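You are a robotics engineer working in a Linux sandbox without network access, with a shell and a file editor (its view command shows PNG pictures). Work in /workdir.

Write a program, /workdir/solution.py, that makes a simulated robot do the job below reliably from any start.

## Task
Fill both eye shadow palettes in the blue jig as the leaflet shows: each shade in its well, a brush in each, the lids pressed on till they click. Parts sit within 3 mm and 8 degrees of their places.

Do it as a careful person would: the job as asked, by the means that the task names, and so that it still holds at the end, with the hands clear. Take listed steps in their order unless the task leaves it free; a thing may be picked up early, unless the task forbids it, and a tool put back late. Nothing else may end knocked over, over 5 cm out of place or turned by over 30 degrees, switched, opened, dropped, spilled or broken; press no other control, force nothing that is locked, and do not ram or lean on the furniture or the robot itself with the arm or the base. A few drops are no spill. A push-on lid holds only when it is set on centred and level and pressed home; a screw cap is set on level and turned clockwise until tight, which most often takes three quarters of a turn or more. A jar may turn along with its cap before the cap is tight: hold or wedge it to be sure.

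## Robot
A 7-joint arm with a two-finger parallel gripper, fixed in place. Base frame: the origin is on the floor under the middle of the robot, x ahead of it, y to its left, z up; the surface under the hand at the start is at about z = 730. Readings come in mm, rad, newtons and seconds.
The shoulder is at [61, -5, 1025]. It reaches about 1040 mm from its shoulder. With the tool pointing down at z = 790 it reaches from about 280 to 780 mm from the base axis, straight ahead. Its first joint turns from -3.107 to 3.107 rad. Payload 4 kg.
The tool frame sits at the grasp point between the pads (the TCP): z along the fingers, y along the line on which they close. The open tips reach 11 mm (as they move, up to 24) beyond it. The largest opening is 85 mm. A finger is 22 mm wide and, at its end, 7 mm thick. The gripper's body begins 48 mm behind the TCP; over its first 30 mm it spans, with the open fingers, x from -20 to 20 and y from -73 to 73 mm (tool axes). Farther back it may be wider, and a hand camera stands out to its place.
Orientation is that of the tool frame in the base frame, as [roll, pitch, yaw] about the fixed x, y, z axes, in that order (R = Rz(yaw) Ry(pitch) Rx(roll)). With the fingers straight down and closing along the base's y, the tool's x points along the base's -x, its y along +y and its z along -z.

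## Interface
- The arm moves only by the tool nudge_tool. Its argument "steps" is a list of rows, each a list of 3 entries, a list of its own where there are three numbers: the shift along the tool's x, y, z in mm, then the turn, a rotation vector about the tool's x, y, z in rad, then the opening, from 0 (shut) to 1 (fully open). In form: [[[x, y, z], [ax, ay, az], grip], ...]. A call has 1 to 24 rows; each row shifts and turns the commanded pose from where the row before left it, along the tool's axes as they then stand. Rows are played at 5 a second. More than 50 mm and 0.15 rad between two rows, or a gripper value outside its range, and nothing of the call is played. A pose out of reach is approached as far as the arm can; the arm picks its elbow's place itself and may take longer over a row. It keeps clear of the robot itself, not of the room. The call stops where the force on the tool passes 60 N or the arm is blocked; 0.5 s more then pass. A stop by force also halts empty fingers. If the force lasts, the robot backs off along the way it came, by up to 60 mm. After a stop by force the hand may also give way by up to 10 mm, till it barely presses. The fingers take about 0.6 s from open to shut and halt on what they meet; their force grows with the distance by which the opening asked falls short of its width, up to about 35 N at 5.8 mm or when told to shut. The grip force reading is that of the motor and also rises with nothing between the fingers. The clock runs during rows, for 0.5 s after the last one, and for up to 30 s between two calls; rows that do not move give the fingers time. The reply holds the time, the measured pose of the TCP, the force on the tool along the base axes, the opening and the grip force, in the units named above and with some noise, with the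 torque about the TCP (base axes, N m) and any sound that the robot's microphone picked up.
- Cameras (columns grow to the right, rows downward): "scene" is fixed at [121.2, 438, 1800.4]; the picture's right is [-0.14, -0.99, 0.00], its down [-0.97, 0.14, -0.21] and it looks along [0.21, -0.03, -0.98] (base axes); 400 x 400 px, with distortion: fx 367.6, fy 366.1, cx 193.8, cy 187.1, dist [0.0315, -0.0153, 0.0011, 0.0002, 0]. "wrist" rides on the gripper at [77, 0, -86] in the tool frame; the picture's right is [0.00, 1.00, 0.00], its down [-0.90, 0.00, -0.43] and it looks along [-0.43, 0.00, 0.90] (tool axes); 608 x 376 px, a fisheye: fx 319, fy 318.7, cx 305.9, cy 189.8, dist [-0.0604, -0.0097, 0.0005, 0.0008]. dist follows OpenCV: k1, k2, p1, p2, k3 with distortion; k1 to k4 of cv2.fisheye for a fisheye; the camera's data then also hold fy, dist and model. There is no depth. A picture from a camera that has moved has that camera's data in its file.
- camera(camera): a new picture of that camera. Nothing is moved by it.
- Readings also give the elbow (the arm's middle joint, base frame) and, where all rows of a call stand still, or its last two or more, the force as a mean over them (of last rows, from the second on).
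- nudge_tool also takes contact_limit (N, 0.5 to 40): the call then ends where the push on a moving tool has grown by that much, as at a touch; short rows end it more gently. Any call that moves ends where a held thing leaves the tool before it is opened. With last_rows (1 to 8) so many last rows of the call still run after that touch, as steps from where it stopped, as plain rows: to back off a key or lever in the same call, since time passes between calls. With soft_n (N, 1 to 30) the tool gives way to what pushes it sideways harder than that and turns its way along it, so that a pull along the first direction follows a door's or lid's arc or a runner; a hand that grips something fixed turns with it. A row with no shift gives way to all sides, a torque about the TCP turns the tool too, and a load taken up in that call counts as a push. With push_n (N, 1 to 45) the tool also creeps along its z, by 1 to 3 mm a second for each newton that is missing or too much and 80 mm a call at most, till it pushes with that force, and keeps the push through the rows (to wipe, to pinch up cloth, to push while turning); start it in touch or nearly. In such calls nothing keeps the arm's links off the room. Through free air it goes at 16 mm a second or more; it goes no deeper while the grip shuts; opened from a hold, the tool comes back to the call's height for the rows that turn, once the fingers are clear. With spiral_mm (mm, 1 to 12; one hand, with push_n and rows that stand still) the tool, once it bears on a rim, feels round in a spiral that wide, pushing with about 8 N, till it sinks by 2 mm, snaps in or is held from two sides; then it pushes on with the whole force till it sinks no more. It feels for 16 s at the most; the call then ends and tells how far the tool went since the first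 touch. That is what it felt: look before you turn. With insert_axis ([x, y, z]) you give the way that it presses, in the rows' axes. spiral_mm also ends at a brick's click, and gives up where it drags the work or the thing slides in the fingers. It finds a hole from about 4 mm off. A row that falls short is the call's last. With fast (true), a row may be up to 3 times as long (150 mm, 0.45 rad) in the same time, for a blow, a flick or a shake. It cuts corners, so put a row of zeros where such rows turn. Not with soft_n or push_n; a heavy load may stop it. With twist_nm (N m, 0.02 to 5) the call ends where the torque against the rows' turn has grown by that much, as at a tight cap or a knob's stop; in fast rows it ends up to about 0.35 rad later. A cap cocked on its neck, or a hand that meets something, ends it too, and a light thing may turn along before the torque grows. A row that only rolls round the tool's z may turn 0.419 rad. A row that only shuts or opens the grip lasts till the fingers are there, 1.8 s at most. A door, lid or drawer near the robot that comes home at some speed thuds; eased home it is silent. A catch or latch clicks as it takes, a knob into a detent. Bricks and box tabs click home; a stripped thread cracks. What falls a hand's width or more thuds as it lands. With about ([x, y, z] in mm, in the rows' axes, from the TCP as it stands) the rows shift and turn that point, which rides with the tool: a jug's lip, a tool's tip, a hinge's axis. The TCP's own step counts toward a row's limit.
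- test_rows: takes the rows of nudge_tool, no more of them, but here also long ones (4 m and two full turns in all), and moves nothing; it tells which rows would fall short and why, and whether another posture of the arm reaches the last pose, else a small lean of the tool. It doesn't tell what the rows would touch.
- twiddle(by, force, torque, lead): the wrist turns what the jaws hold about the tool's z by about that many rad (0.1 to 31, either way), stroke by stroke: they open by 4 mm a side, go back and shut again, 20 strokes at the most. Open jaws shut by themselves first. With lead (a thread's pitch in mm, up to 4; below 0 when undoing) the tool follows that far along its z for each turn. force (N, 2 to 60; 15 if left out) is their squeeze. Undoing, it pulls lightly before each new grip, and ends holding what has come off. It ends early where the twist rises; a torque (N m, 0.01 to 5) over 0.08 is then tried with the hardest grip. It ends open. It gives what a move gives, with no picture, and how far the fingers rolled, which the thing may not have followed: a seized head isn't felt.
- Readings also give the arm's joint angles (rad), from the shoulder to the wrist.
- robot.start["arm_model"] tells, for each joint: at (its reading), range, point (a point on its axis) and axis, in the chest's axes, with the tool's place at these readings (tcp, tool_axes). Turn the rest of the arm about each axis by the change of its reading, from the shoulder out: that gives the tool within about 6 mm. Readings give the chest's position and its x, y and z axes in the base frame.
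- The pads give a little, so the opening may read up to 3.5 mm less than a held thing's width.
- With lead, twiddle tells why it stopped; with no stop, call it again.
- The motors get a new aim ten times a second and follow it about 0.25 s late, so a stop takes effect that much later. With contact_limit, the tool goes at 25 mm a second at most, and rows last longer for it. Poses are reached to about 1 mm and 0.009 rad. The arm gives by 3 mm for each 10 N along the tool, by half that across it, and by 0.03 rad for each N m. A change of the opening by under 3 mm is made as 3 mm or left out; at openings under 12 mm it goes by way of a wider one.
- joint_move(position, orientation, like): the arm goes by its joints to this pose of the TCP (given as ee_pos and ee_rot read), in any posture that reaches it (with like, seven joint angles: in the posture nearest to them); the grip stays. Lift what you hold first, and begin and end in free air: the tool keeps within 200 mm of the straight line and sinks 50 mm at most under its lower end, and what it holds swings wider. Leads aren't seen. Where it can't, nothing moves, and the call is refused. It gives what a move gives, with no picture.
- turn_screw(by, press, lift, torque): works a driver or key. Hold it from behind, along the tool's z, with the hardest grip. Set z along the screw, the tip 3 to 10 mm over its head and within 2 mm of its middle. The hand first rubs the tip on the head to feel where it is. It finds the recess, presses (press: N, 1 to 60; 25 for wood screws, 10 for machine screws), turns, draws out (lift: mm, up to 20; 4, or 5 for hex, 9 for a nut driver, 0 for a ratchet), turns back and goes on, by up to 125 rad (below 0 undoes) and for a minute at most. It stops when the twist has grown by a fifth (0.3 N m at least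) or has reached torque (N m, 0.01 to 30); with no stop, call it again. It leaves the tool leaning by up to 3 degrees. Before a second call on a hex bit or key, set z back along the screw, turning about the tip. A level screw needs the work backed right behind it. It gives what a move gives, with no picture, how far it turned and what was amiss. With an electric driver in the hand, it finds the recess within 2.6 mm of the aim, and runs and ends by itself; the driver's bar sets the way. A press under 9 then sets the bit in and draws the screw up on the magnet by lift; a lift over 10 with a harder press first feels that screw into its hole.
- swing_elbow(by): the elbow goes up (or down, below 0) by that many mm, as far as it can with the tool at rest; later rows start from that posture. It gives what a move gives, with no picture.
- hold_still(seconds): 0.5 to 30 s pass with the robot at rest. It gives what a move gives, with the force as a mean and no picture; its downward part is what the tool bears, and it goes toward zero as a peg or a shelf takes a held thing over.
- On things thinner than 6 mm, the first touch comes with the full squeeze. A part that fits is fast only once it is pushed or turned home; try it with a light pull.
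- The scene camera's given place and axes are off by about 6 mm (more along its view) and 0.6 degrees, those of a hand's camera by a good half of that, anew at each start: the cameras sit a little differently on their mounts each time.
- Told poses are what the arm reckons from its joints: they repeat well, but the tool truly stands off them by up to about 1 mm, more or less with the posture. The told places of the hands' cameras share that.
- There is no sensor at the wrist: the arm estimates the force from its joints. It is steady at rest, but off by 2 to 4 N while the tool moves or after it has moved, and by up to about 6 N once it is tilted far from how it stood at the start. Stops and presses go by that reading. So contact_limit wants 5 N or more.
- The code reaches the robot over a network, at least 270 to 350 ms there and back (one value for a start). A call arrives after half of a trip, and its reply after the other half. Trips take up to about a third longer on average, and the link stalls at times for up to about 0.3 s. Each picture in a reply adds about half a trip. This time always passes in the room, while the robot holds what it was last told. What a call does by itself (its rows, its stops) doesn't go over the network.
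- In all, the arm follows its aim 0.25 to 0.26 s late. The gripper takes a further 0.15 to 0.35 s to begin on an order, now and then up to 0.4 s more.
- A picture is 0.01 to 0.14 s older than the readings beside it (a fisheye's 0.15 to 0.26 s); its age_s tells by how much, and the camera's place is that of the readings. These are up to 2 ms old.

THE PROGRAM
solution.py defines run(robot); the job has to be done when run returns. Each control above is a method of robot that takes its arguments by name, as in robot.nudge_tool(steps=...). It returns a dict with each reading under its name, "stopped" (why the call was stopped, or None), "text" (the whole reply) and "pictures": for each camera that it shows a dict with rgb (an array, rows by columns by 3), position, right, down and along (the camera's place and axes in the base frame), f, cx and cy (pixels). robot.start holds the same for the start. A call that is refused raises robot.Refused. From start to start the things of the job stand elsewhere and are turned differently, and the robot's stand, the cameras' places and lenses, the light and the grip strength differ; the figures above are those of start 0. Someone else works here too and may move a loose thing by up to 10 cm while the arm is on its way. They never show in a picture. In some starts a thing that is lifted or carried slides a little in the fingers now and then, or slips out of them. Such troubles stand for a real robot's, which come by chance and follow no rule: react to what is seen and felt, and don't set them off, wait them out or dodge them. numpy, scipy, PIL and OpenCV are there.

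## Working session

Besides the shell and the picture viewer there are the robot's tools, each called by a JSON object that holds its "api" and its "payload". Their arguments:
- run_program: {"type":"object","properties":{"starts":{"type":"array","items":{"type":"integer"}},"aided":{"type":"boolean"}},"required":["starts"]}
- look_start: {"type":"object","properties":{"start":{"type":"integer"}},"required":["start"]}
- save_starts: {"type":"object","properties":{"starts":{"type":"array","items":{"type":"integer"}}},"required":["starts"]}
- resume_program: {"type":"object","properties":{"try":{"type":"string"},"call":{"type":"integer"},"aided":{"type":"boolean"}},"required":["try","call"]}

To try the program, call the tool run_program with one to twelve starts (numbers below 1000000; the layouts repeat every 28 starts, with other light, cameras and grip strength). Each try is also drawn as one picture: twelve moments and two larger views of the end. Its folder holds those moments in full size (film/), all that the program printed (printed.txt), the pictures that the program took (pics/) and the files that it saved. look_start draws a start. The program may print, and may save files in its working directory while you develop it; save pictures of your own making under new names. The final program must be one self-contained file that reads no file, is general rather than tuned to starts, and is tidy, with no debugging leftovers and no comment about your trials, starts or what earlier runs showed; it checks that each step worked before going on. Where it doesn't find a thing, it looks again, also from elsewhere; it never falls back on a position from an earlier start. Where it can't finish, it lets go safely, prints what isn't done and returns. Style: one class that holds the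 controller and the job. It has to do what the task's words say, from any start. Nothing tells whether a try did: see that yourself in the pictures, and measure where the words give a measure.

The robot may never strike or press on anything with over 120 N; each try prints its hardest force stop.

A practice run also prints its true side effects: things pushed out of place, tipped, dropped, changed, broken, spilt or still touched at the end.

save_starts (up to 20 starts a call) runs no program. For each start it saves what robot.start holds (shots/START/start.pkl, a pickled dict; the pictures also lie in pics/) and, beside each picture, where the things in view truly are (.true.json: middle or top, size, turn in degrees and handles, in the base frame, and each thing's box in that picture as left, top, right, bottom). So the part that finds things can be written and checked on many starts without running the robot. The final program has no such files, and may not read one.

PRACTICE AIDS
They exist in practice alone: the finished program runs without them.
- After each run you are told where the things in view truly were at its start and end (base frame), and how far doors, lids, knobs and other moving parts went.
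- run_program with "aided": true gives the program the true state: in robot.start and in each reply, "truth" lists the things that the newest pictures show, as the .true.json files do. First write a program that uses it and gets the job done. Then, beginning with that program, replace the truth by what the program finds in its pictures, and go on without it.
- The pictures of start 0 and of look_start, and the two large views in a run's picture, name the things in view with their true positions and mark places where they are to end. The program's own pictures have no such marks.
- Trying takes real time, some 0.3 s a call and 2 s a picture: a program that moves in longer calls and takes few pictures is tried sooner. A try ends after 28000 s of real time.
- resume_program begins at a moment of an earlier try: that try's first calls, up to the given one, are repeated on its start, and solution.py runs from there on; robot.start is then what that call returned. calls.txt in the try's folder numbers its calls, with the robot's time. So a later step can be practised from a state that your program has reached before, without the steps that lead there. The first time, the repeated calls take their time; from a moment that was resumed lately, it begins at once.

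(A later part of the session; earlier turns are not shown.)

{"api": "run_program", "payload": {"starts": [32,36,38,39,40,42], "aided": true}}

```text
start 32: the program ran to its end; ended at 733 s after 445 calls; force stops 0; side effects: none; picture: runs/016_start32/film.png
truly, at the start (base frame, mm): white palette case middle [74.0, 499.0, 735.0], turned 122.0 degrees; cream eye shadow middle [703.0, 43.0, 734.0], turned 108.0 degrees; gold eye shadow middle [413.0, 144.0, 734.0], turned -25.0 degrees; orange eye shadow middle [406.0, 232.0, 734.0], turned -10.0 degrees; pink eye shadow middle [503.0, 238.0, 734.0], turned -63.0 degrees; red eye shadow middle [554.0, 190.0, 734.0], turned 89.0 degrees; brown eye shadow middle [586.0, 234.0, 734.0], turned 94.0 degrees; double-ended brush middle [282.0, 259.0, 743.0], turned -40.0 degrees; black palette case middle [189.0, 521.0, 735.0], turned -46.0 degrees; grey eye shadow middle [525.0, 85.0, 734.0], turned 5.0 degrees; green eye shadow middle [692.0, 351.0, 734.0], turned -126.0 degrees; teal eye shadow middle [624.0, 374.0, 734.0], turned -135.0 degrees; blue eye shadow middle [762.0, 349.0, 734.0], turned 160.0 degrees; purple eye shadow middle [492.0, 164.0, 734.0], turned -76.0 degrees; black eye shadow middle [620.0, 147.0, 734.0], turned -3.0 degrees; double-ended brush middle [308.0, 290.0, 743.0], turned -40.0 degrees
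truly, at the end (base frame, mm): white palette case middle [378.0, 372.0, 741.0], turned -45.0 degrees; cream eye shadow middle [332.0, 431.0, 746.0], turned 93.0 degrees; gold eye shadow middle [353.0, 411.0, 746.0], turned -25.0 degrees; orange eye shadow middle [374.0, 389.0, 746.0], turned -10.0 degrees; pink eye shadow middle [395.0, 368.0, 746.0], turned -63.0 degrees; red eye shadow middle [417.0, 347.0, 746.0], turned 89.0 degrees; brown eye shadow middle [438.0, 326.0, 746.0], turned 93.0 degrees; double-ended brush middle [431.0, 425.0, 746.0], turned -45.0 degrees; black palette case middle [442.0, 436.0, 741.0], turned -45.0 degrees; grey eye shadow middle [395.0, 495.0, 746.0], turned 4.0 degrees; green eye shadow middle [417.0, 474.0, 746.0], turned -142.0 degrees; teal eye shadow middle [439.0, 453.0, 746.0], turned -135.0 degrees; blue eye shadow middle [459.0, 432.0, 746.0], turned -94.0 degrees; purple eye shadow middle [481.0, 410.0, 746.0], turned -75.0 degrees; black eye shadow middle [501.0, 390.0, 746.0], turned -3.0 degrees; double-ended brush middle [368.0, 361.0, 746.0], turned -45.0 degrees
The brown pan: a move was stopped (stopped in row 4: the held thing left the tool; the commanded pose is now the measured one).
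The lid of the black case: a move was stopped (stopped in row 2: the held thing left the tool; the commanded pose is now the measured one).
Both palettes are filled and shut.

start 36: the program ran to its end; ended at 643 s after 393 calls; force stops 0; side effects: none; picture: runs/016_start36/film.png
truly, at the start (base frame, mm): white palette case middle [138.0, 519.0, 735.0], turned -43.0 degrees; cream eye shadow middle [543.0, 573.0, 734.0], turned -60.0 degrees; gold eye shadow middle [487.0, 139.0, 734.0], turned -134.0 degrees; orange eye shadow middle [686.0, 29.0, 734.0], turned -163.0 degrees; pink eye shadow middle [553.0, 187.0, 734.0], turned 149.0 degrees; red eye shadow middle [314.0, 261.0, 734.0], turned -166.0 degrees; brown eye shadow middle [578.0, 495.0, 734.0], turned 27.0 degrees; double-ended brush middle [317.0, 336.0, 743.0], turned -46.0 degrees; black palette case middle [216.0, 569.0, 735.0], turned -45.0 degrees; grey eye shadow middle [690.0, 340.0, 734.0], turned -56.0 degrees; green eye shadow middle [624.0, 183.0, 734.0], turned -62.0 degrees; teal eye shadow middle [459.0, 249.0, 734.0], turned -69.0 degrees; blue eye shadow middle [590.0, 144.0, 734.0], turned 167.0 degrees; purple eye shadow middle [536.0, 257.0, 734.0], turned 122.0 degrees; black eye shadow middle [815.0, 194.0, 734.0], turned -135.0 degrees; double-ended brush middle [346.0, 364.0, 743.0], turned -46.0 degrees
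truly, at the end (base frame, mm): white palette case middle [414.0, 407.0, 741.0], turned -45.0 degrees; cream eye shadow middle [368.0, 467.0, 746.0], turned 179.0 degrees; gold eye shadow middle [388.0, 446.0, 746.0], turned -134.0 degrees; orange eye shadow middle [410.0, 425.0, 746.0], turned -163.0 degrees; pink eye shadow middle [431.0, 404.0, 746.0], turned 149.0 degrees; red eye shadow middle [452.0, 382.0, 746.0], turned -166.0 degrees; brown eye shadow middle [473.0, 361.0, 746.0], turned -18.0 degrees; double-ended brush middle [467.0, 460.0, 746.0], turned -45.0 degrees; black palette case middle [477.0, 471.0, 741.0], turned -45.0 degrees; grey eye shadow middle [431.0, 531.0, 746.0], turned -56.0 degrees; green eye shadow middle [452.0, 510.0, 746.0], turned -62.0 degrees; teal eye shadow middle [473.0, 488.0, 746.0], turned -67.0 degrees; blue eye shadow middle [495.0, 467.0, 746.0], turned 169.0 degrees; purple eye shadow middle [516.0, 446.0, 746.0], turned 122.0 degrees; black eye shadow middle [537.0, 425.0, 746.0], turned -30.0 degrees; double-ended brush middle [402.0, 397.0, 746.0], turned -45.0 degrees
Both palettes are filled and shut.

start 38: the program ran to its end; ended at 701 s after 421 calls; force stops 0; side effects: none; picture: runs/016_start38/film.png
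truly, at the start (base frame, mm): white palette case middle [104.0, 499.0, 735.0], turned 137.0 degrees; cream eye shadow middle [656.0, 281.0, 734.0], turned -43.0 degrees; gold eye shadow middle [589.0, 382.0, 734.0], turned -45.0 degrees; orange eye shadow middle [525.0, 511.0, 734.0], turned 158.0 degrees; pink eye shadow middle [540.0, 258.0, 734.0], turned 130.0 degrees; red eye shadow middle [462.0, 296.0, 734.0], turned -104.0 degrees; brown eye shadow middle [464.0, 167.0, 734.0], turned 141.0 degrees; double-ended brush middle [216.0, 321.0, 743.0], turned -47.0 degrees; black palette case middle [129.0, 600.0, 735.0], turned -40.0 degrees; grey eye shadow middle [330.0, 234.0, 734.0], turned -103.0 degrees; green eye shadow middle [597.0, 141.0, 734.0], turned -177.0 degrees; teal eye shadow middle [462.0, 85.0, 734.0], turned -171.0 degrees; blue eye shadow middle [398.0, 303.0, 734.0], turned -35.0 degrees; purple eye shadow middle [375.0, 666.0, 734.0], turned -89.0 degrees; black eye shadow middle [511.0, 400.0, 734.0], turned -32.0 degrees; double-ended brush middle [245.0, 348.0, 743.0], turned -47.0 degrees
truly, at the end (base frame, mm): white palette case middle [308.0, 442.0, 741.0], turned -45.0 degrees; cream eye shadow middle [261.0, 502.0, 746.0], turned -42.0 degrees; gold eye shadow middle [283.0, 481.0, 746.0], turned -45.0 degrees; orange eye shadow middle [304.0, 460.0, 746.0], turned 99.0 degrees; pink eye shadow middle [326.0, 439.0, 746.0], turned 130.0 degrees; red eye shadow middle [347.0, 417.0, 746.0], turned -107.0 degrees; brown eye shadow middle [368.0, 396.0, 746.0], turned 144.0 degrees; double-ended brush middle [297.0, 433.0, 746.0], turned -45.0 degrees; black palette case middle [371.0, 506.0, 741.0], turned -45.0 degrees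; grey eye shadow middle [325.0, 566.0, 746.0], turned -112.0 degrees; green eye shadow middle [346.0, 545.0, 746.0], turned -177.0 degrees; teal eye shadow middle [367.0, 524.0, 746.0], turned -171.0 degrees; blue eye shadow middle [388.0, 502.0, 746.0], turned -34.0 degrees; purple eye shadow middle [409.0, 481.0, 746.0], turned -163.0 degrees; black eye shadow middle [431.0, 460.0, 746.0], turned -33.0 degrees; double-ended brush middle [360.0, 497.0, 746.0], turned -45.0 degrees
The brown pan: a move was stopped (stopped in row 1: the held thing left the tool; the commanded pose is now the measured one).
Both palettes are filled and shut.

start 39: the program ran to its end; ended at 645 s after 407 calls; force stops 0; side effects: none; picture: runs/016_start39/film.png
truly, at the start (base frame, mm): white palette case middle [22.0, 568.0, 735.0], turned -46.0 degrees; cream eye shadow middle [651.0, 360.0, 734.0], turned -131.0 degrees; gold eye shadow middle [433.0, 289.0, 734.0], turned 29.0 degrees; orange eye shadow middle [550.0, 515.0, 734.0], turned 99.0 degrees; pink eye shadow middle [476.0, 332.0, 734.0], turned 28.0 degrees; red eye shadow middle [529.0, 181.0, 734.0], turned 127.0 degrees; brown eye shadow middle [674.0, 162.0, 734.0], turned 83.0 degrees; double-ended brush middle [200.0, 336.0, 743.0], turned -44.0 degrees; black palette case middle [119.0, 578.0, 735.0], turned -44.0 degrees; grey eye shadow middle [420.0, 153.0, 734.0], turned -154.0 degrees; green eye shadow middle [488.0, 504.0, 734.0], turned 64.0 degrees; teal eye shadow middle [612.0, 100.0, 734.0], turned -151.0 degrees; blue eye shadow middle [506.0, 384.0, 734.0], turned -150.0 degrees; purple eye shadow middle [579.0, 343.0, 734.0], turned -57.0 degrees; black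 eye shadow middle [654.0, 264.0, 734.0], turned 57.0 degrees; double-ended brush middle [228.0, 364.0, 743.0], turned -44.0 degrees
truly, at the end (base frame, mm): white palette case middle [308.0, 443.0, 741.0], turned -45.0 degrees; cream eye shadow middle [262.0, 502.0, 746.0], turned -131.0 degrees; gold eye shadow middle [283.0, 481.0, 746.0], turned 29.0 degrees; orange eye shadow middle [304.0, 460.0, 746.0], turned -20.0 degrees; pink eye shadow middle [325.0, 439.0, 746.0], turned 28.0 degrees; red eye shadow middle [346.0, 418.0, 746.0], turned 127.0 degrees; brown eye shadow middle [367.0, 396.0, 746.0], turned 98.0 degrees; double-ended brush middle [361.0, 496.0, 746.0], turned -46.0 degrees; black palette case middle [371.0, 506.0, 741.0], turned -45.0 degrees; grey eye shadow middle [325.0, 566.0, 746.0], turned -154.0 degrees; green eye shadow middle [346.0, 545.0, 746.0], turned 64.0 degrees; teal eye shadow middle [367.0, 524.0, 746.0], turned -164.0 degrees; blue eye shadow middle [389.0, 503.0, 746.0], turned -149.0 degrees; purple eye shadow middle [410.0, 481.0, 746.0], turned -56.0 degrees; black eye shadow middle [431.0, 460.0, 746.0], turned 57.0 degrees; double-ended brush middle [296.0, 432.0, 746.0], turned -45.0 degrees
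Both palettes are filled and shut.

start 40: the program ran to its end; ended at 1330 s after 662 calls; force stops 0; side effects: none; picture: runs/016_start40/film.png
truly, at the start (base frame, mm): white palette case middle [191.0, 382.0, 735.0], turned 152.0 degrees; cream eye shadow middle [668.0, 380.0, 734.0], turned 79.0 degrees; gold eye shadow middle [559.0, -38.0, 734.0], turned -146.0 degrees; orange eye shadow middle [773.0, 52.0, 734.0], turned 46.0 degrees; pink eye shadow middle [707.0, 130.0, 734.0], turned 21.0 degrees; red eye shadow middle [551.0, 256.0, 734.0], turned -139.0 degrees; brown eye shadow middle [580.0, 186.0, 734.0], turned -115.0 degrees; double-ended brush middle [322.0, 222.0, 743.0], turned -38.0 degrees; black palette case middle [199.0, 531.0, 735.0], turned -45.0 degrees; grey eye shadow middle [637.0, 307.0, 734.0], turned -90.0 degrees; green eye shadow middle [579.0, 45.0, 734.0], turned 68.0 degrees; teal eye shadow middle [522.0, 216.0, 734.0], turned 172.0 degrees; blue eye shadow middle [676.0, 16.0, 734.0], turned -53.0 degrees; purple eye shadow middle [682.0, 256.0, 734.0], turned 121.0 degrees; black eye shadow middle [391.0, 151.0, 734.0], turned -108.0 degrees; double-ended brush middle [347.0, 254.0, 743.0], turned -38.0 degrees
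truly, at the end (base frame, mm): white palette case middle [414.0, 337.0, 741.0], turned -45.0 degrees; cream eye shadow middle [368.0, 396.0, 746.0], turned -26.0 degrees; gold eye shadow middle [389.0, 376.0, 746.0], turned -146.0 degrees; orange eye shadow middle [410.0, 354.0, 746.0], turned 75.0 degrees; pink eye shadow middle [431.0, 332.0, 746.0], turned 18.0 degrees; red eye shadow middle [452.0, 312.0, 746.0], turned -139.0 degrees; brown eye shadow middle [473.0, 291.0, 746.0], turned -114.0 degrees; double-ended brush middle [403.0, 326.0, 746.0], turned -45.0 degrees; black palette case middle [477.0, 399.0, 741.0], turned -45.0 degrees; grey eye shadow middle [431.0, 459.0, 746.0], turned -90.0 degrees; green eye shadow middle [452.0, 437.0, 746.0], turned 70.0 degrees; teal eye shadow middle [474.0, 417.0, 746.0], turned 172.0 degrees; blue eye shadow middle [495.0, 395.0, 746.0], turned -55.0 degrees; purple eye shadow middle [516.0, 375.0, 746.0], turned 119.0 degrees; black eye shadow middle [423.0, 217.0, 734.0], turned 99.0 degrees; double-ended brush middle [466.0, 388.0, 746.0], turned -45.0 degrees
The black pan: a move was stopped (stopped in row 3: the held thing left the tool; the commanded pose is now the measured one).
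The black pan: it was not found.
The black pan: it was not found.
The black pan: it was not found.
The black pan: it was not found.
The black pan: it is not in the fingers.
The black pan: it is not in the fingers.
The black pan: it is not in the fingers.
The black pan: it is not in the fingers.
The black pan: it is not in the fingers.
Not done: black pan, lid of the black case.

start 42: the program ran to its end; ended at 620 s after 386 calls; force stops 0; side effects: none; picture: runs/016_start42/film.png
truly, at the start (base frame, mm): white palette case middle [99.0, 486.0, 735.0], turned -51.0 degrees; cream eye shadow middle [498.0, 253.0, 734.0], turned -119.0 degrees; gold eye shadow middle [523.0, 110.0, 734.0], turned -47.0 degrees; orange eye shadow middle [526.0, 176.0, 734.0], turned 1.0 degrees; pink eye shadow middle [598.0, 32.0, 734.0], turned 21.0 degrees; red eye shadow middle [414.0, 191.0, 734.0], turned 111.0 degrees; brown eye shadow middle [452.0, 97.0, 734.0], turned -45.0 degrees; double-ended brush middle [261.0, 292.0, 743.0], turned -28.0 degrees; black palette case middle [180.0, 534.0, 735.0], turned -45.0 degrees; grey eye shadow middle [384.0, 237.0, 734.0], turned -87.0 degrees; green eye shadow middle [804.0, 181.0, 734.0], turned 122.0 degrees; teal eye shadow middle [634.0, 160.0, 734.0], turned 142.0 degrees; blue eye shadow middle [602.0, 411.0, 734.0], turned 72.0 degrees; purple eye shadow middle [496.0, 505.0, 734.0], turned -170.0 degrees; black eye shadow middle [362.0, 154.0, 734.0], turned 116.0 degrees; double-ended brush middle [279.0, 327.0, 743.0], turned -28.0 degrees
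truly, at the end (base frame, mm): white palette case middle [378.0, 372.0, 741.0], turned -45.0 degrees; cream eye shadow middle [332.0, 431.0, 746.0], turned -119.0 degrees; gold eye shadow middle [353.0, 410.0, 746.0], turned -47.0 degrees; orange eye shadow middle [375.0, 389.0, 746.0], turned 1.0 degrees; pink eye shadow middle [395.0, 367.0, 746.0], turned 21.0 degrees; red eye shadow middle [417.0, 346.0, 746.0], turned 113.0 degrees; brown eye shadow middle [438.0, 325.0, 746.0], turned -45.0 degrees; double-ended brush middle [432.0, 424.0, 746.0], turned -45.0 degrees; black palette case middle [442.0, 435.0, 741.0], turned -45.0 degrees; grey eye shadow middle [396.0, 495.0, 746.0], turned -88.0 degrees; green eye shadow middle [417.0, 474.0, 746.0], turned 92.0 degrees; teal eye shadow middle [439.0, 453.0, 746.0], turned 142.0 degrees; blue eye shadow middle [460.0, 431.0, 746.0], turned 12.0 degrees; purple eye shadow middle [480.0, 411.0, 746.0], turned -170.0 degrees; black eye shadow middle [501.0, 389.0, 746.0], turned 116.0 degrees; double-ended brush middle [368.0, 361.0, 746.0], turned -45.0 degrees
Both palettes are filled and shut.
```

```bash
cd /workdir; ./st.py $(ls runs | grep ^016) | cut -c1-250
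```

```text
== 016_start32
brown        T-0.0 !FAIL a move was stopped (stopped in row 4: the held thing left t
brown        !look_for 52 [517,275,731,0,0,-45] m56(-0.2,0.0,0.0 t0,0 s1.00) T3.9 b57(0.6,0.3,0.0 t0,-1 s1.00)
lid blackC   l0.16 l0.08 T0.2 !FAIL a move was stopped (stopped in row 2: the held thing left t
lid blackC   !look_for 67 [406,563,737,-9,2,-29] astray l0.00R T12.1
== 016_start36
== 016_start38
brown        T-0.4 !FAIL a move was stopped (stopped in row 1: the held thing left t
brown        !look_for 52 [464,167,731,0,0,-45] m56(-0.3,-0.2,0.0 t0,0 s1.00) T6.3 b57(0.2,-1.1,0.0 t0,-1 s1.00)
lid whiteC   m72(0.1,-0.5,-3.3 t-0,1 s0.97) T4.6 b73(0.2,-0.4,0.0 t0,0 s0.99) T7.0 !click True
== 016_start39
lid blackC   l-0.16 m63(0.2,0.1,0.2 t-0,-0 s0.96) T7.2 m64(-0.1,-0.1,0.1 t-0,-0 s1.00) T7.1 m65(-0.1,-0.1,0.1 t-0,-0 s1.00) T5.5 b66(0.5,-0.6,0.0 t0,0 s0.97) T7.0 !click True
== 016_start40
black        T-0.0 !FAIL a move was stopped (stopped in row 3: the held thing left t
black        !look_for 34 [442,423,731,-46,1,-45] astray !look_for 37 None astray !SURVEY missing ['black pan'] !FAIL it was not found
black        !look_for 45 [450,397,747,-49,2,-45] astray !look_for 48 None astray !SURVEY missing ['black pan'] !FAIL it was not found
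black        !look_for 56 [448,399,747,-49,2,-45] astray !look_for 59 None astray !SURVEY missing ['black pan'] !FAIL it was not found
black        !look_for 67 [451,394,749,-50,2,-45] astray !look_for 70 None astray !SURVEY missing ['black pan'] !FAIL it was not found
black        !look_for 78 None astray !look_for 81 [450,402,744,-67,1,-45] astray l0.00R !FAIL it is not in the fingers
black        !look_for 84 None astray !look_for 87 [448,404,744,-68,0,-45] astray l0.00R !FAIL it is not in the fingers
black        !look_for 90 None astray !look_for 93 [448,402,744,-68,1,-45] astray l0.00R !FAIL it is not in the fingers
black        !look_for 96 None astray !look_for 99 [427,423,745,-67,0,-45] astray !look_for 102 [537,355,740,-8,0,-45] astray l0.00R T8.8 !FAIL it is not in the fingers
black        !look_for 105 None astray !look_for 108 [431,419,745,-68,1,-45] astray !look_for 111 [538,354,741,-13,-2,-45] astray l0.00R T9.5 !FAIL it is not in the fingers
== 016_start42
```

```bash
cd /workdir && ls && wc -l src/*.py && cat build.sh && cat src/00_head.py src/10_geometry.py src/20_arm.py
```

```text
__pycache__
build.sh
dev.py
devtail.py
dr.py
ed.py
exp1.py
exp2.py
exp3.py
exp4.py
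exp5.py
geo.py
job.py
off.py
pics
runs
shots
solution.py
src
st.py
start0
tmp
tr.sh
   91 src/00_head.py
   53 src/10_geometry.py
   89 src/20_arm.py
  240 src/30_camera.py
   68 src/40_jig.py
  223 src/50_parts.py
  109 src/60_plan.py
  276 src/70_work.py
 1149 total
#!/bin/bash
# build.sh [experiment.py]
cd /workdir; cat src/*.py > job.py
if [ -n "$1" ]; then cat job.py devtail.py $1 > solution.py; else cp job.py solution.py; fi
python3 -c "import ast;ast.parse(open('solution.py').read())"
"""Fill two eye shadow palettes in the blue jig and press their lids on.

Lengths are in mm and angles in rad, in the base frame. A thing's pose is [x, y, z, roll, pitch, yaw]
of the middle of its underside, with its own x along its length. The hand's heading is the way that
its camera looks; the fingers close across it.
"""
from types import SimpleNamespace

import cv2
import numpy as np
from scipy import ndimage
from scipy.optimize import linear_sum_assignment
from scipy.spatial.transform import Rotation

UP = np.array([0.0, 0.0, 1.0])
HALF_TURN = np.array([0.0, 0.0, 0.0, 0.0, 0.0, np.pi])

# The robot.
FULL_GAP = 85.0
CAMERA_AT = np.array([77.0, 0.0, -86.0])
WRIST_BACK = 310.0
ARM_SPAN = 712.0
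TABLE_GUESS = 730.0
FINGER_HALF, FINGER_THICK = 11.0, 8.0
HAND_BALLS = np.array([(0, 0, 15, 20), (0, 45, -45, 25), (0, -45, -45, 25), (0, 0, -120, 42), (0, 0, -220, 50),
                       (80, 0, -100, 35)], float)

# The jig; its x runs to the right and its y away from the label.
JIG_HALF = (115.0, 87.0)
JIG_THICK = 6.0
SCREW_AT = (108.0, 80.0)
SCREW_RADIUS = 3.8
NEST_Y = 45.0
BRACKET_X, BRACKET_HALF, BRACKET_HEIGHT = 88.0, (14.0, 34.0), 12.0

# A case; the wells lie toward its +y and the brush slot toward its -y.
CASE_HALF = (96.0, 28.0)
LEDGE, DECK, DECK_INSET = 6.0, 10.0, 2.6
WELL_PITCH, WELL_Y, WELL_RADIUS, WELL_FLOOR = 30.0, 9.3, 14.4, 6.0
SLOT_HALF, SLOT_Y, SLOT_FLOOR = (67.0, 5.6), -15.1, 6.5

# The other parts.
PAN_RADIUS, PAN_HEIGHT, POWDER_RADIUS = 13.0, 8.0, 12.0
BRUSH_HALF, HANDLE_END, FERRULE_END, BRUSH_REST = (64.5, 3.8), 41.6, 51.5, 9.2
LID_HEIGHT, SKIRT_HEIGHT = 11.0, 8.3

# How the parts are handled: heights of their undersides, and how far each sinks into its place.
CARRY_HEIGHT = {"case": 34.0, "pan": 28.0, "brush": 30.0, "lid": 34.0}
LEAD_IN = {"case": 5.0, "pan": 4.0, "lid": 4.0}
MOST_LEAN, MOST_TRIES = 0.8, 10

# What the leaflet shows: each case's nest and its shades from left to right.
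LEAFLET = {
    "black": (NEST_Y, ("grey", "green", "teal", "blue", "purple", "black")),
    "white": (-NEST_Y, ("cream", "gold", "orange", "pink", "red", "brown")),
}

# Red, green and blue as multiples of the table's.
SHADES = {
    "grey": (0.79, 0.81, 0.84), "green": (0.51, 1.0, 0.5), "teal": (0.36, 1.1, 1.09),
    "blue": (0.39, 0.61, 1.2), "purple": (0.83, 0.5, 1.09), "black": (0.39, 0.38, 0.38),
    "cream": (1.6, 1.56, 1.36), "gold": (1.41, 1.14, 0.5), "orange": (1.53, 0.85, 0.35),
    "pink": (1.6, 1.0, 1.16), "red": (1.22, 0.38, 0.35), "brown": (0.7, 0.49, 0.36),
}
HANDLE_COLOUR = (1.3, 0.95, 0.82)

# Weights of red, green and blue that bring a kind of edge out.
BLUE = np.array([-1.0, 0.0, 1.0])
LIGHT = np.array([0.45, 0.9, 0.15])
GOLD = np.array([0.7, 0.3, -1.0])
SALMON = np.array([1.4, -0.8, -0.6])


class PaletteJob:
    """Drives the arm, reads the pictures and does the job."""

    def __init__(self, robot):
        self.robot = robot
        self.clicked = False
        self.note(robot.start)
        self.aim = self.tcp.copy()
        self.aim_axes = self.axes.copy()
        self.gap = min(self.opening, FULL_GAP)
        self.shoulder = np.add(robot.start["chest position"], robot.start["arm_model"]["point"][1])
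        self.shoulder[:2] = robot.start["arm_model"]["point"][0][:2]
        self.heading = self.lean = 0.0
        self.table = TABLE_GUESS
        self.mount = np.zeros(6)
        self.jig = self.rest = self.to_tall = self.to_edge = self.held = None
        self.parts = self.list_parts()

    # ------------------------------------------------------------------ geometry

    @staticmethod
    def unit(angle):
        return np.array([np.cos(angle), np.sin(angle), 0.0 * angle])

    @staticmethod
    def wrap(angle, period=2 * np.pi):
        return (angle + period / 2) % period - period / 2

    @staticmethod
    def turn_of(pose):
        return Rotation.from_euler("xyz", pose[3:6]).as_matrix()

    def to_base(self, pose, points):
        return np.asarray(points, float) @ self.turn_of(pose).T + pose[:3]

    def to_local(self, pose, points):
        return (np.asarray(points, float) - pose[:3]) @ self.turn_of(pose)

    @staticmethod
    def hand_axes(heading, lean):
        """The tool's axes; with lean above 0 the fingers point forward along the heading."""
        return Rotation.from_euler("ZY", np.stack([heading, np.pi - lean], -1)).as_matrix()

    def heading_and_lean(self, axes, near):
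        heading = near + self.wrap(np.arctan2(-axes[0, 1], axes[1, 1]) - near)
        return heading, np.arcsin(axes[:, 2] @ self.unit(heading))

    @staticmethod
    def tip_length(gap):
        """How far the finger tips reach beyond the TCP; they swing on links 57 mm long."""
        return np.sqrt(57.15 ** 2 - (gap / 2 - 5.3) ** 2) - 33.2

    def bearing(self, point):
        return np.arctan2(point[..., 1] - self.shoulder[1], point[..., 0] - self.shoulder[0])

    def unwind(self, heading, point):
        """The value of a heading that lies within the last joint's range at this point."""
        middle = self.bearing(point) - np.pi
        return middle + self.wrap(heading - middle)

    def stretch(self, point, heading, lean):
        """The distance from the shoulder to the wrist for this pose of the hand."""
        return np.linalg.norm(point - WRIST_BACK * self.hand_axes(heading, lean)[..., 2] - self.shoulder, axis=-1)

    def within_reach(self, point, heading, lean=0.0):
        """The point, drawn toward the robot as far as the arm needs."""
        point = np.array(point, float)
        while self.stretch(point, heading, lean) > ARM_SPAN and np.hypot(*point[:2]) > 300:
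            point -= 5 * self.unit(self.bearing(point))
        return point

    # ------------------------------------------------------------------ the arm

    def note(self, reply):
        self.reply = reply
        self.tcp = np.array(reply["ee_pos"], float)
        self.axes = Rotation.from_euler("xyz", reply["ee_rot"]).as_matrix()
        self.opening = reply["opening"]
        self.clicked |= any("heard" in line and ("snap" in line or "click" in line)
                            for line in reply.get("text", "").splitlines())

    def move(self, point, heading=None, lean=None, step=45.0, rest=0, **limits):
        """Go straight to a pose. Returns why the arm stopped short, or None."""
        heading = self.heading if heading is None else heading
        lean = self.lean if lean is None else lean
        start = np.r_[self.aim, self.heading, self.lean]
        way = np.r_[point, heading, lean] - start
        count = int(np.ceil(max(1, np.linalg.norm(way[:3]) / step, np.linalg.norm(way[3:]) / 0.13)))
        poses = [start + way * min(i / count, 1) for i in range(1, count + rest + 1)]
        for first in range(0, len(poses), 24):
            rows = []
            for pose in poses[first:first + 24]:
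                axes = self.hand_axes(*pose[3:])
                turn = Rotation.from_matrix(self.aim_axes.T @ axes).as_rotvec()
                rows.append([((pose[:3] - self.aim) @ self.aim_axes).tolist(), turn.tolist(), self.gap / FULL_GAP])
                self.aim, self.aim_axes, (self.heading, self.lean) = pose[:3], axes, pose[3:]
            self.note(self.robot.nudge_tool(steps=rows, **limits))
            if self.reply["stopped"] or np.linalg.norm(self.tcp - self.aim) > 8:
                self.adopt_pose(turned=bool(np.abs(way[3:]).max() > 0.02))
                return self.reply["stopped"] or "the arm fell short"
        return None

    def adopt_pose(self, turned):
        """After a stop the next rows begin where the tool stands."""
        self.aim = self.tcp.copy()
        if turned:
            self.aim_axes = self.axes.copy()
            self.heading, self.lean = self.heading_and_lean(self.axes, self.heading)

    def go(self, point, heading=None, lean=None, rest=0):
        """A move through free air, which has to arrive."""
        why = self.move(point, heading, lean, rest=rest)
        if why:
            raise RuntimeError(f"a move was stopped ({why})")

    def take_posture(self, bearing):
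        """Bring the arm by its joints into its plain posture: elbow up, hand high and pointing down."""
        point = self.shoulder + 450 * self.unit(bearing)
        heading = bearing - 0.6
        turn = Rotation.from_matrix(self.hand_axes(heading, 0.0)).as_euler("xyz")
        try:
            self.robot.joint_move(position=point.tolist(), orientation=turn.tolist(),
                                  like=[float(bearing), 0.3, 0.0, 1.55, 0.0, 1.28, np.pi - 0.6])
        except self.robot.Refused:
            heading = self.bearing(self.tcp) + self.reply["joint angles"][6] - np.pi
        self.heading = heading
        self.come_to_rest()
        self.adopt_pose(turned=True)

    def come_to_rest(self):
        self.note(self.robot.hold_still(seconds=0.5))

    def trim(self, gain):
        """Shift the pose that the arm is taken to aim at toward the one it reads, so the next move makes up for it."""
        self.aim = self.aim + gain * (self.tcp - self.aim)
        turn = Rotation.from_matrix(self.aim_axes.T @ self.axes).as_rotvec()
        self.aim_axes = self.aim_axes @ Rotation.from_rotvec(gain * turn).as_matrix()

    def settle(self, point, heading, lean):
        """Go to a pose; make up for what the arm misses by till it reads the pose closely."""
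        for _ in range(3):
            self.go(point, heading, lean, rest=3)
            turn = Rotation.from_matrix(self.aim_axes.T @ self.axes).magnitude()
            if np.linalg.norm((point - self.tcp)[:2]) < 0.35 and turn < 0.004:
                return
            self.trim(0.8)

    def rise_to(self, height):
        """Go straight up till the TCP is at least this far above the table."""
        if self.aim[2] < self.table + height - 1:
            self.go(np.r_[self.aim[:2], self.table + height])

    def set_gap(self, gap):
        self.gap = float(np.clip(gap, 0, FULL_GAP))
        self.move(self.aim)

    def feel_down(self, point, limit=6.0, step=0.8):
        """Sink slowly toward a point till something is felt; tells whether it was."""
        return self.move(point, step=step, contact_limit=limit) is not None
```

```bash
cd /workdir && cat src/30_camera.py src/40_jig.py
```

```text
    # ------------------------------------------------------------------ pictures

    def look(self):
        """A picture of the wrist camera, placed by the tool's pose."""
        self.come_to_rest()
        view = self.view_of(self.robot.camera(camera="wrist")["pictures"]["wrist"])
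        view.tcp, view.tool, view.opening = self.tcp, self.axes, self.opening
        self.place_camera(view, self.mount)
        self.mask_hand(view)
        return view

    @staticmethod
    def view_of(picture):
        rgb = np.asarray(picture["rgb"], np.float32)
        axes = np.array([picture["right"], picture["down"], picture["along"]], float)
        return SimpleNamespace(
            rgb=rgb, seen=np.ones(rgb.shape[:2], np.uint8), origin=np.array(picture["position"], float),
            axes=axes, told_axes=axes, fisheye=picture.get("model") == "fisheye",
            focal=np.array([picture["f"], picture.get("fy", picture["f"])]),
            centre=np.array([picture["cx"], picture["cy"]]), dist=np.r_[picture.get("dist", []), np.zeros(5)])

    @staticmethod
    def place_camera(view, mount):
        """Apply the camera's shift (tool axes) and turn (its own axes) on its mount."""
        view.origin = view.tcp + view.tool @ (CAMERA_AT + mount[:3])
        view.axes = Rotation.from_rotvec(mount[3:]).as_matrix() @ view.told_axes

    def mask_hand(self, view):
        """Mark the gripper and the dark corners of the picture as not seen."""
        half, tip = view.opening / 2, self.tip_length(view.opening)
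        pad = 11.5, [(half, tip), (half + 7, tip), (half + 16, tip - 32), (half, tip - 38)]
        links = 20, [(half, tip - 40), (half + 32, tip - 46), (72, -64), (half / 2, -64)]
        body = 24, [(0, -50), (45, -50), (45, -64), (0, -64)]
        for side in (-1, 1):
            for width, shape in (pad, links, body):
                corners = np.array([(x, side * y, z) for x in (-width, width) for y, z in shape])
                pixels = self.project(view, view.tcp + corners @ view.tool.T)
                cv2.fillConvexPoly(view.seen, cv2.convexHull(pixels.round().astype(np.int32)), 0)
        rows, columns = np.indices(view.seen.shape)
        view.seen[np.hypot(columns - view.centre[0], rows - view.centre[1]) > 0.96 * view.focal[0]] = 0
        view.seen = cv2.erode(view.seen, np.ones((3, 3), np.uint8), borderValue=0)

    @staticmethod
    def project(view, points):
        x, y, z = np.moveaxis((points - view.origin) @ view.axes.T, -1, 0)
        k = view.dist
        if view.fisheye:
            off = np.hypot(x, y) + 1e-9
            angle = np.minimum(np.arctan2(off, z), 1.5)
            scale = angle * np.polyval([k[3], k[2], k[1], k[0], 1], angle ** 2) / off
            flat = x * scale, y * scale
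        else:
            x, y = np.clip([x / z, y / z], -1.2, 1.2)
            r2 = x * x + y * y
            scale = np.polyval([k[4], k[1], k[0], 1], r2)
            flat = (x * scale + 2 * k[2] * x * y + k[3] * (r2 + 2 * x * x),
                    y * scale + 2 * k[3] * x * y + k[2] * (r2 + 2 * y * y))
        return np.stack(flat, -1) * view.focal + view.centre

    @staticmethod
    def sample(view, pixels):
        """The colours at a grid of pixels, and which of them are seen."""
        pixels = pixels.astype(np.float32)
        return (cv2.remap(view.rgb, pixels, None, cv2.INTER_CUBIC),
                cv2.remap(view.seen, pixels, None, cv2.INTER_NEAREST) > 0)

    def grid(self, pose, half, cell):
        """Points on a level sheet round a pose: columns run along its x, rows along its y."""
        x, y = np.meshgrid(*[np.arange(-(h // cell), h // cell + 1) * cell for h in half])
        return self.to_base(pose, np.stack([x, y, 0 * x], -1))

    def from_above(self, view, points):
        return self.sample(view, self.project(view, points))

    def best_places(self, inside, outside, points, half, rim=0.0, count=1):
        """Where a shape matches two maps best, over all turns: a list of (score, pose).

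        The shape is a box, its rim alone, or a disc if its halves are equal. It is to cover the map inside and
        to be surrounded by the map outside; a full match scores 1.
        """
        along = points[0, 1] - points[0, 0]
        cell, base_yaw = np.linalg.norm(along), np.arctan2(along[1], along[0])
        disc = half[0] == half[1]
        span = np.arange(-((np.hypot(*half) + 14) // cell), (np.hypot(*half) + 14) // cell + 1) * cell
        x, y = np.meshgrid(span, span)
        best, turns = np.full(inside.shape, -np.inf, np.float32), np.zeros(inside.shape)
        for turn in np.linspace(0, np.pi, 1 if disc else 72, endpoint=False):
            out = np.hypot(x, y) - half[0] if disc else np.maximum(
                np.abs(x * np.cos(turn) + y * np.sin(turn)) - half[0],
                np.abs(y * np.cos(turn) - x * np.sin(turn)) - half[1])
            zones = (np.abs(out) < rim, np.abs(np.abs(out) - rim - 7) < 3) if rim else (out < 0, np.abs(out - 7) < 4)
            score = -1 + sum(cv2.filter2D(chart.astype(np.float32), -1, zone / zone.sum(),
                                          borderType=cv2.BORDER_CONSTANT)
                             for chart, zone in zip((inside, outside), zones))
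            turns[score > best] = turn
            best = np.maximum(best, score)
        found = []
        for _ in range(count):
            at = np.unravel_index(best.argmax(), best.shape)
            pose = np.r_[points[at], 0, 0, base_yaw + turns[at]]
            found.append((float(best[at]), pose))
            best[(np.abs(self.to_local(pose, points)[..., :2]) < np.add(half, 8)).all(-1)] = -np.inf
        return found

    @staticmethod
    def split(tone):
        """A tone's brightness, and how far it is from grey."""
        light = tone.mean(-1)
        return light, np.linalg.norm(tone - light[..., None], axis=-1)

    def tones(self, view, points):
        """The log of a view's colours at a grid, as multiples of the bare table's nearby; and what is seen."""
        rgb, seen = self.from_above(view, points)
        tone = np.log(np.maximum(rgb, 0) + 4)
        light, hue = self.split(tone)
        pale = seen & (hue < 0.14) & (light > 4.0)
        if pale.sum() < 50:
            return tone, np.zeros_like(seen)
        tone -= np.median(tone[pale], 0)
        cell = np.linalg.norm(points[0, 1] - points[0, 0])
        for blur, tolerance in ((60, 0.3), (25, 0.15)):
            light, hue = self.split(tone)
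            bare = (seen & (np.abs(light) < tolerance) & (hue < 0.06))[..., None].astype(np.float32)
            sums = cv2.GaussianBlur(np.dstack([tone * bare, bare]), (0, 0), blur / cell)
            tone -= sums[..., :3] / (sums[..., 3:] + 0.03)
        return tone, seen

    def chart(self, views, centre, half, cell):
        """The views, merged into one map of tones from above; odd marks what none of them takes for table."""
        points = self.grid(np.r_[centre[:2], centre[2] + 8, 0, 0, self.jig[5]], half, cell)
        tones, seen = (np.array(part) for part in zip(*[self.tones(view, points) for view in views]))
        weights = seen * np.array([(1e5 / np.sum((points - view.origin) ** 2, -1)) ** 3 for view in views])
        tone = (tones * weights[..., None]).sum(0) / (weights.sum(0)[..., None] + 1e-9)
        marks = ndimage.gaussian_filter(np.minimum(np.abs(tones).max(-1), 0.25) * seen, (0, 4 / cell, 4 / cell))
        odd = ((marks > 0.07) & seen).sum(0) > 0.75 * seen.sum(0)
        return SimpleNamespace(points=points, tone=tone, seen=seen.any(0), odd=odd)

    def likeness(self, tone, colour, light_spread=0.2, hue_spread=0.13, shadow=0.0):
        """How much tones look like a colour, which may lie in a shadow that deep; from 0 to 1."""
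        light, hue = self.split(tone - np.log(colour))
        light = light - np.clip(light, -shadow, 0)
        return np.exp(-0.5 * ((light / light_spread) ** 2 + (hue / hue_spread) ** 2))

    # ------------------------------------------------------------------ fitting outlines

    @staticmethod
    def circle(x, y, z, radius, count):
        """Edge points and their directions; the inside is on the left, seen from above."""
        angles = np.linspace(0, 2 * np.pi, count, endpoint=False)
        out = np.stack([np.cos(angles), np.sin(angles), 0 * angles], -1)
        return np.array([x, y, z]) + radius * out, np.cross(UP, out)

    def box_outline(self, half, profile, eye, margin, spacing=3.0):
        """The silhouette of a box's four walls from the eye. profile lists corners as (outward, height)."""
        profile = np.asarray(profile, float)
        points, directions = [], []
        for side in range(4):
            out, along = self.unit(side * np.pi / 2), self.unit((side + 1) * np.pi / 2)
            reach, length = half[side % 2] + profile[:, 0], half[1 - side % 2] - margin
            slant = (reach - eye @ out) / (eye[2] - profile[:, 1])
            pick = slant.argmax()
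            steps = np.linspace(-length, length, int(2 * length / spacing) + 1)[:, None]
            points.append(reach[pick] * out + profile[pick, 1] * UP + steps * along)
            directions.append(np.ones_like(steps) * along)
        return np.vstack(points), np.vstack(directions)

    def find_edges(self, view, pose, outline, reach):
        """Search across an outline for the steepest fall of its tint; with no tint, for the first change of colour.

        Returns the model points that are in view, the edge's pixels and normals, and which are clear.
        """
        parts = outline(self.to_local(pose, view.origin))
        points, directions = (np.vstack([part[i] for part in parts]) for i in (0, 1))
        tints = np.vstack([np.tile(part[2], (len(part[0]), 1)) for part in parts])
        pixels = self.project(view, self.to_base(pose, points))
        along = self.project(view, self.to_base(pose, points + 0.1 * directions)) - pixels
        along /= np.linalg.norm(along, axis=1, keepdims=True)
        normals = np.stack([-along[:, 1], along[:, 0]], -1)
        offsets = np.arange(-reach - 1, reach + 1.01, 0.25)
        lines = pixels[:, None] + offsets[:, None] * normals[:, None]
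        colours, seen = zip(*[self.sample(view, lines + shift * along[:, None]) for shift in (-1, 0, 1)])
        colours = np.mean(colours, 0)
        if tints.any():
            level = np.einsum("ntc,nc->nt", colours, tints)
        else:
            change = np.linalg.norm(colours - colours[:, :4].mean(1, keepdims=True), axis=-1)
            level = -60 * np.tanh(np.maximum.accumulate(change, 1) / 60)
        fall = -4 * ndimage.gaussian_filter1d(level, 2.0, axis=1, order=1, mode="nearest")
        rank = fall * np.exp(-0.5 * (offsets / reach) ** 2) * seen[1]
        peak = rank[:, 2:-2].argmax(1) + 2
        index = np.arange(len(peak))
        for _ in range(3):
            peak = np.clip(peak + np.sign(fall[index, peak + 1] - fall[index, peak - 1]).astype(int)
                           * (np.maximum(fall[index, peak + 1], fall[index, peak - 1]) > fall[index, peak]),
                           1, len(offsets) - 2)
        before, top, after = (fall[index, peak + i] for i in (-1, 0, 1))
        fine = 0.125 * np.clip((before - after) / np.minimum(before - 2 * top + after, -1e-6), -1, 1)
        clear = (top > 4) & (top >= np.maximum(before, after)) & seen[1][index, peak]
        visible = seen[1][:, np.abs(offsets) <= 2].all(1)
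        edges = pixels + (offsets[peak] + fine)[:, None] * normals
        return points[visible], edges[visible], normals[visible], clear[visible]

    def fit(self, views, outline, pose, slack, reaches, mount_slack=None):
        """Move a pose till its outline lies on the edges in the views.

        slack tells how far each entry may be off, reaches how far (px) each round searches. With mount_slack
        the camera's mount is fitted too, and always by how much blur swells the outline. Returns the pose and
        the share of the outline that was matched.
        """
        prior = np.r_[pose, self.mount, 0.0]
        spread = np.r_[slack, np.zeros(6) if mount_slack is None else mount_slack, 0.4]
        free = np.flatnonzero(spread)
        state, share = prior.copy(), 0.0

        def misses(trial):
            if mount_slack is not None:
                for view in views:
                    self.place_camera(view, trial[6:12])
            return trial[12] + np.concatenate([
                ((self.project(view, self.to_base(trial, points)) - edges) * normals).sum(1)
                for view, (points, edges, normals, _) in zip(views, found)])

        for reach in reaches:
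            found = [self.find_edges(view, state, outline, reach) for view in views]
            clear = np.concatenate([part[3] for part in found])
            if clear.sum() < 12:
                return np.array(pose, float), 0.0
            miss = misses(state)
            slopes = np.stack([(misses(state + 1e-3 * spread * np.eye(13)[i]) - miss) / 1e-3 for i in free], 1)
            for scale in (reach, reach / 2, reach / 4, reach / 6, reach / 6):
                weights = clear / (1 + (miss / max(scale, 0.6)) ** 2) ** 2
                drift = (state - prior)[free] / spread[free]
                step = np.linalg.solve(slopes.T @ (weights[:, None] * slopes) + np.eye(len(free)),
                                       -slopes.T @ (weights * miss) - drift)
                state[free] += step * spread[free]
                state[12] = np.clip(state[12], -1.2, 1.2)
                miss = misses(state)
            share = float(np.mean(clear & (np.abs(miss) < 1.0)))
        self.mount = state[6:12]
        return state[:6], share
    # ------------------------------------------------------------------ the jig

    def jig_outline(self, eye):
        plate = self.box_outline(JIG_HALF, [(0, 0), (0, JIG_THICK)], eye, margin=10, spacing=8) + (BLUE,)
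        screws = [self.circle(x * SCREW_AT[0], y * SCREW_AT[1], JIG_THICK + 0.2, SCREW_RADIUS, 16) + (-BLUE,)
                  for x in (-1, 1) for y in (-1, 1)]
        return [plate] + screws

    def spot_jig(self, view):
        """The best guess at the jig in one picture, and how well it matches."""
        points = self.grid(np.r_[view.origin[:2], self.table + JIG_THICK, 0, 0, 0], (800, 800), 5)
        rgb, seen = self.from_above(view, points)
        blue = seen & (rgb @ BLUE > 0.2 * (rgb[..., 0] + rgb[..., 2] + 20))
        score, pose = self.best_places(blue, ~blue, points, JIG_HALF)[0]
        pose[2] = self.table
        return score, pose

    def face_jig(self, view, pose):
        """Turn the jig's pose so that its white label is in front."""
        strip = np.stack(np.meshgrid(np.linspace(-25, 25, 11), np.linspace(-85, -73, 7), JIG_THICK), -1)[:, :, 0]
        poses = [pose, pose + HALF_TURN]
        blues = [np.mean(self.from_above(view, self.to_base(option, strip))[0] @ BLUE) for option in poses]
        return poses[int(np.argmin(blues))]

    def find_jig(self):
        """Take a hint from the fixed camera, then look for the jig with the wrist camera."""
        score, hint = self.spot_jig(self.view_of(self.robot.start["pictures"]["scene"]))
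        first = self.bearing(hint if score > 0.2 else self.tcp)
        self.take_posture(first)
        for bearing in first + np.array([0, 0.5, -0.5, 1.0, -1.0]):
            point = self.shoulder + 470 * self.unit(bearing)
            point[2] = self.table + 250
            self.go(point, bearing - 0.4)
            view = self.look()
            score, pose = self.spot_jig(view)
            if score > 0.65:
                pose, share = self.fit([view], self.jig_outline, pose, [10, 10, 5, 0, 0, 0.1], (10, 5, 3))
                if share > 0.5:
                    pose[2] = self.table
                    self.jig = self.face_jig(view, pose)
                    return
        raise RuntimeError("the blue jig was not found")

    def look_from(self, x, y, height, turn):
        """A picture with the camera over a point of the jig's frame, turned from looking along its x."""
        spot = self.to_base(self.jig, [x, y, height])
        heading = self.unwind(self.jig[5] + turn, spot)
        self.travel(self.within_reach(spot + CAMERA_AT[0] * self.unit(heading), heading), heading, 0.0)
        return self.look()

    def calibrate(self):
        """Feel the jig's height; fit its place and the camera's mount to views from several sides."""
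        views = [self.look_from(-110, 0, 170, 0), self.look_from(-105, 0, 100, 0)]
        self.go(self.to_base(self.jig, [0, 0, JIG_THICK + 12 + self.tip_length(self.opening)]))
        if not self.feel_down(self.aim - 24 * UP):
            raise RuntimeError("the jig was not felt under the fingers")
        self.come_to_rest()
        self.table = self.tcp[2] - self.tip_length(self.opening) - JIG_THICK
        self.jig[2] = self.table
        self.go(self.aim + 60 * UP)
        views += [self.look_from(-60, 60, 150, -np.pi / 4), self.look_from(0, 85, 130, -np.pi / 2),
                  self.look_from(105, 0, 100, np.pi), self.look_from(110, 0, 170, np.pi)]
        self.jig, share = self.fit(views, self.jig_outline, self.jig, [10, 10, 0, 0, 0, 0.1], (14, 8, 4, 2, 2),
                                   mount_slack=[5, 5, 8, 0.008, 0.008, 0.008])
        if share < 0.6:
            raise RuntimeError("the wrist camera could not be calibrated on the jig")
        return views
```

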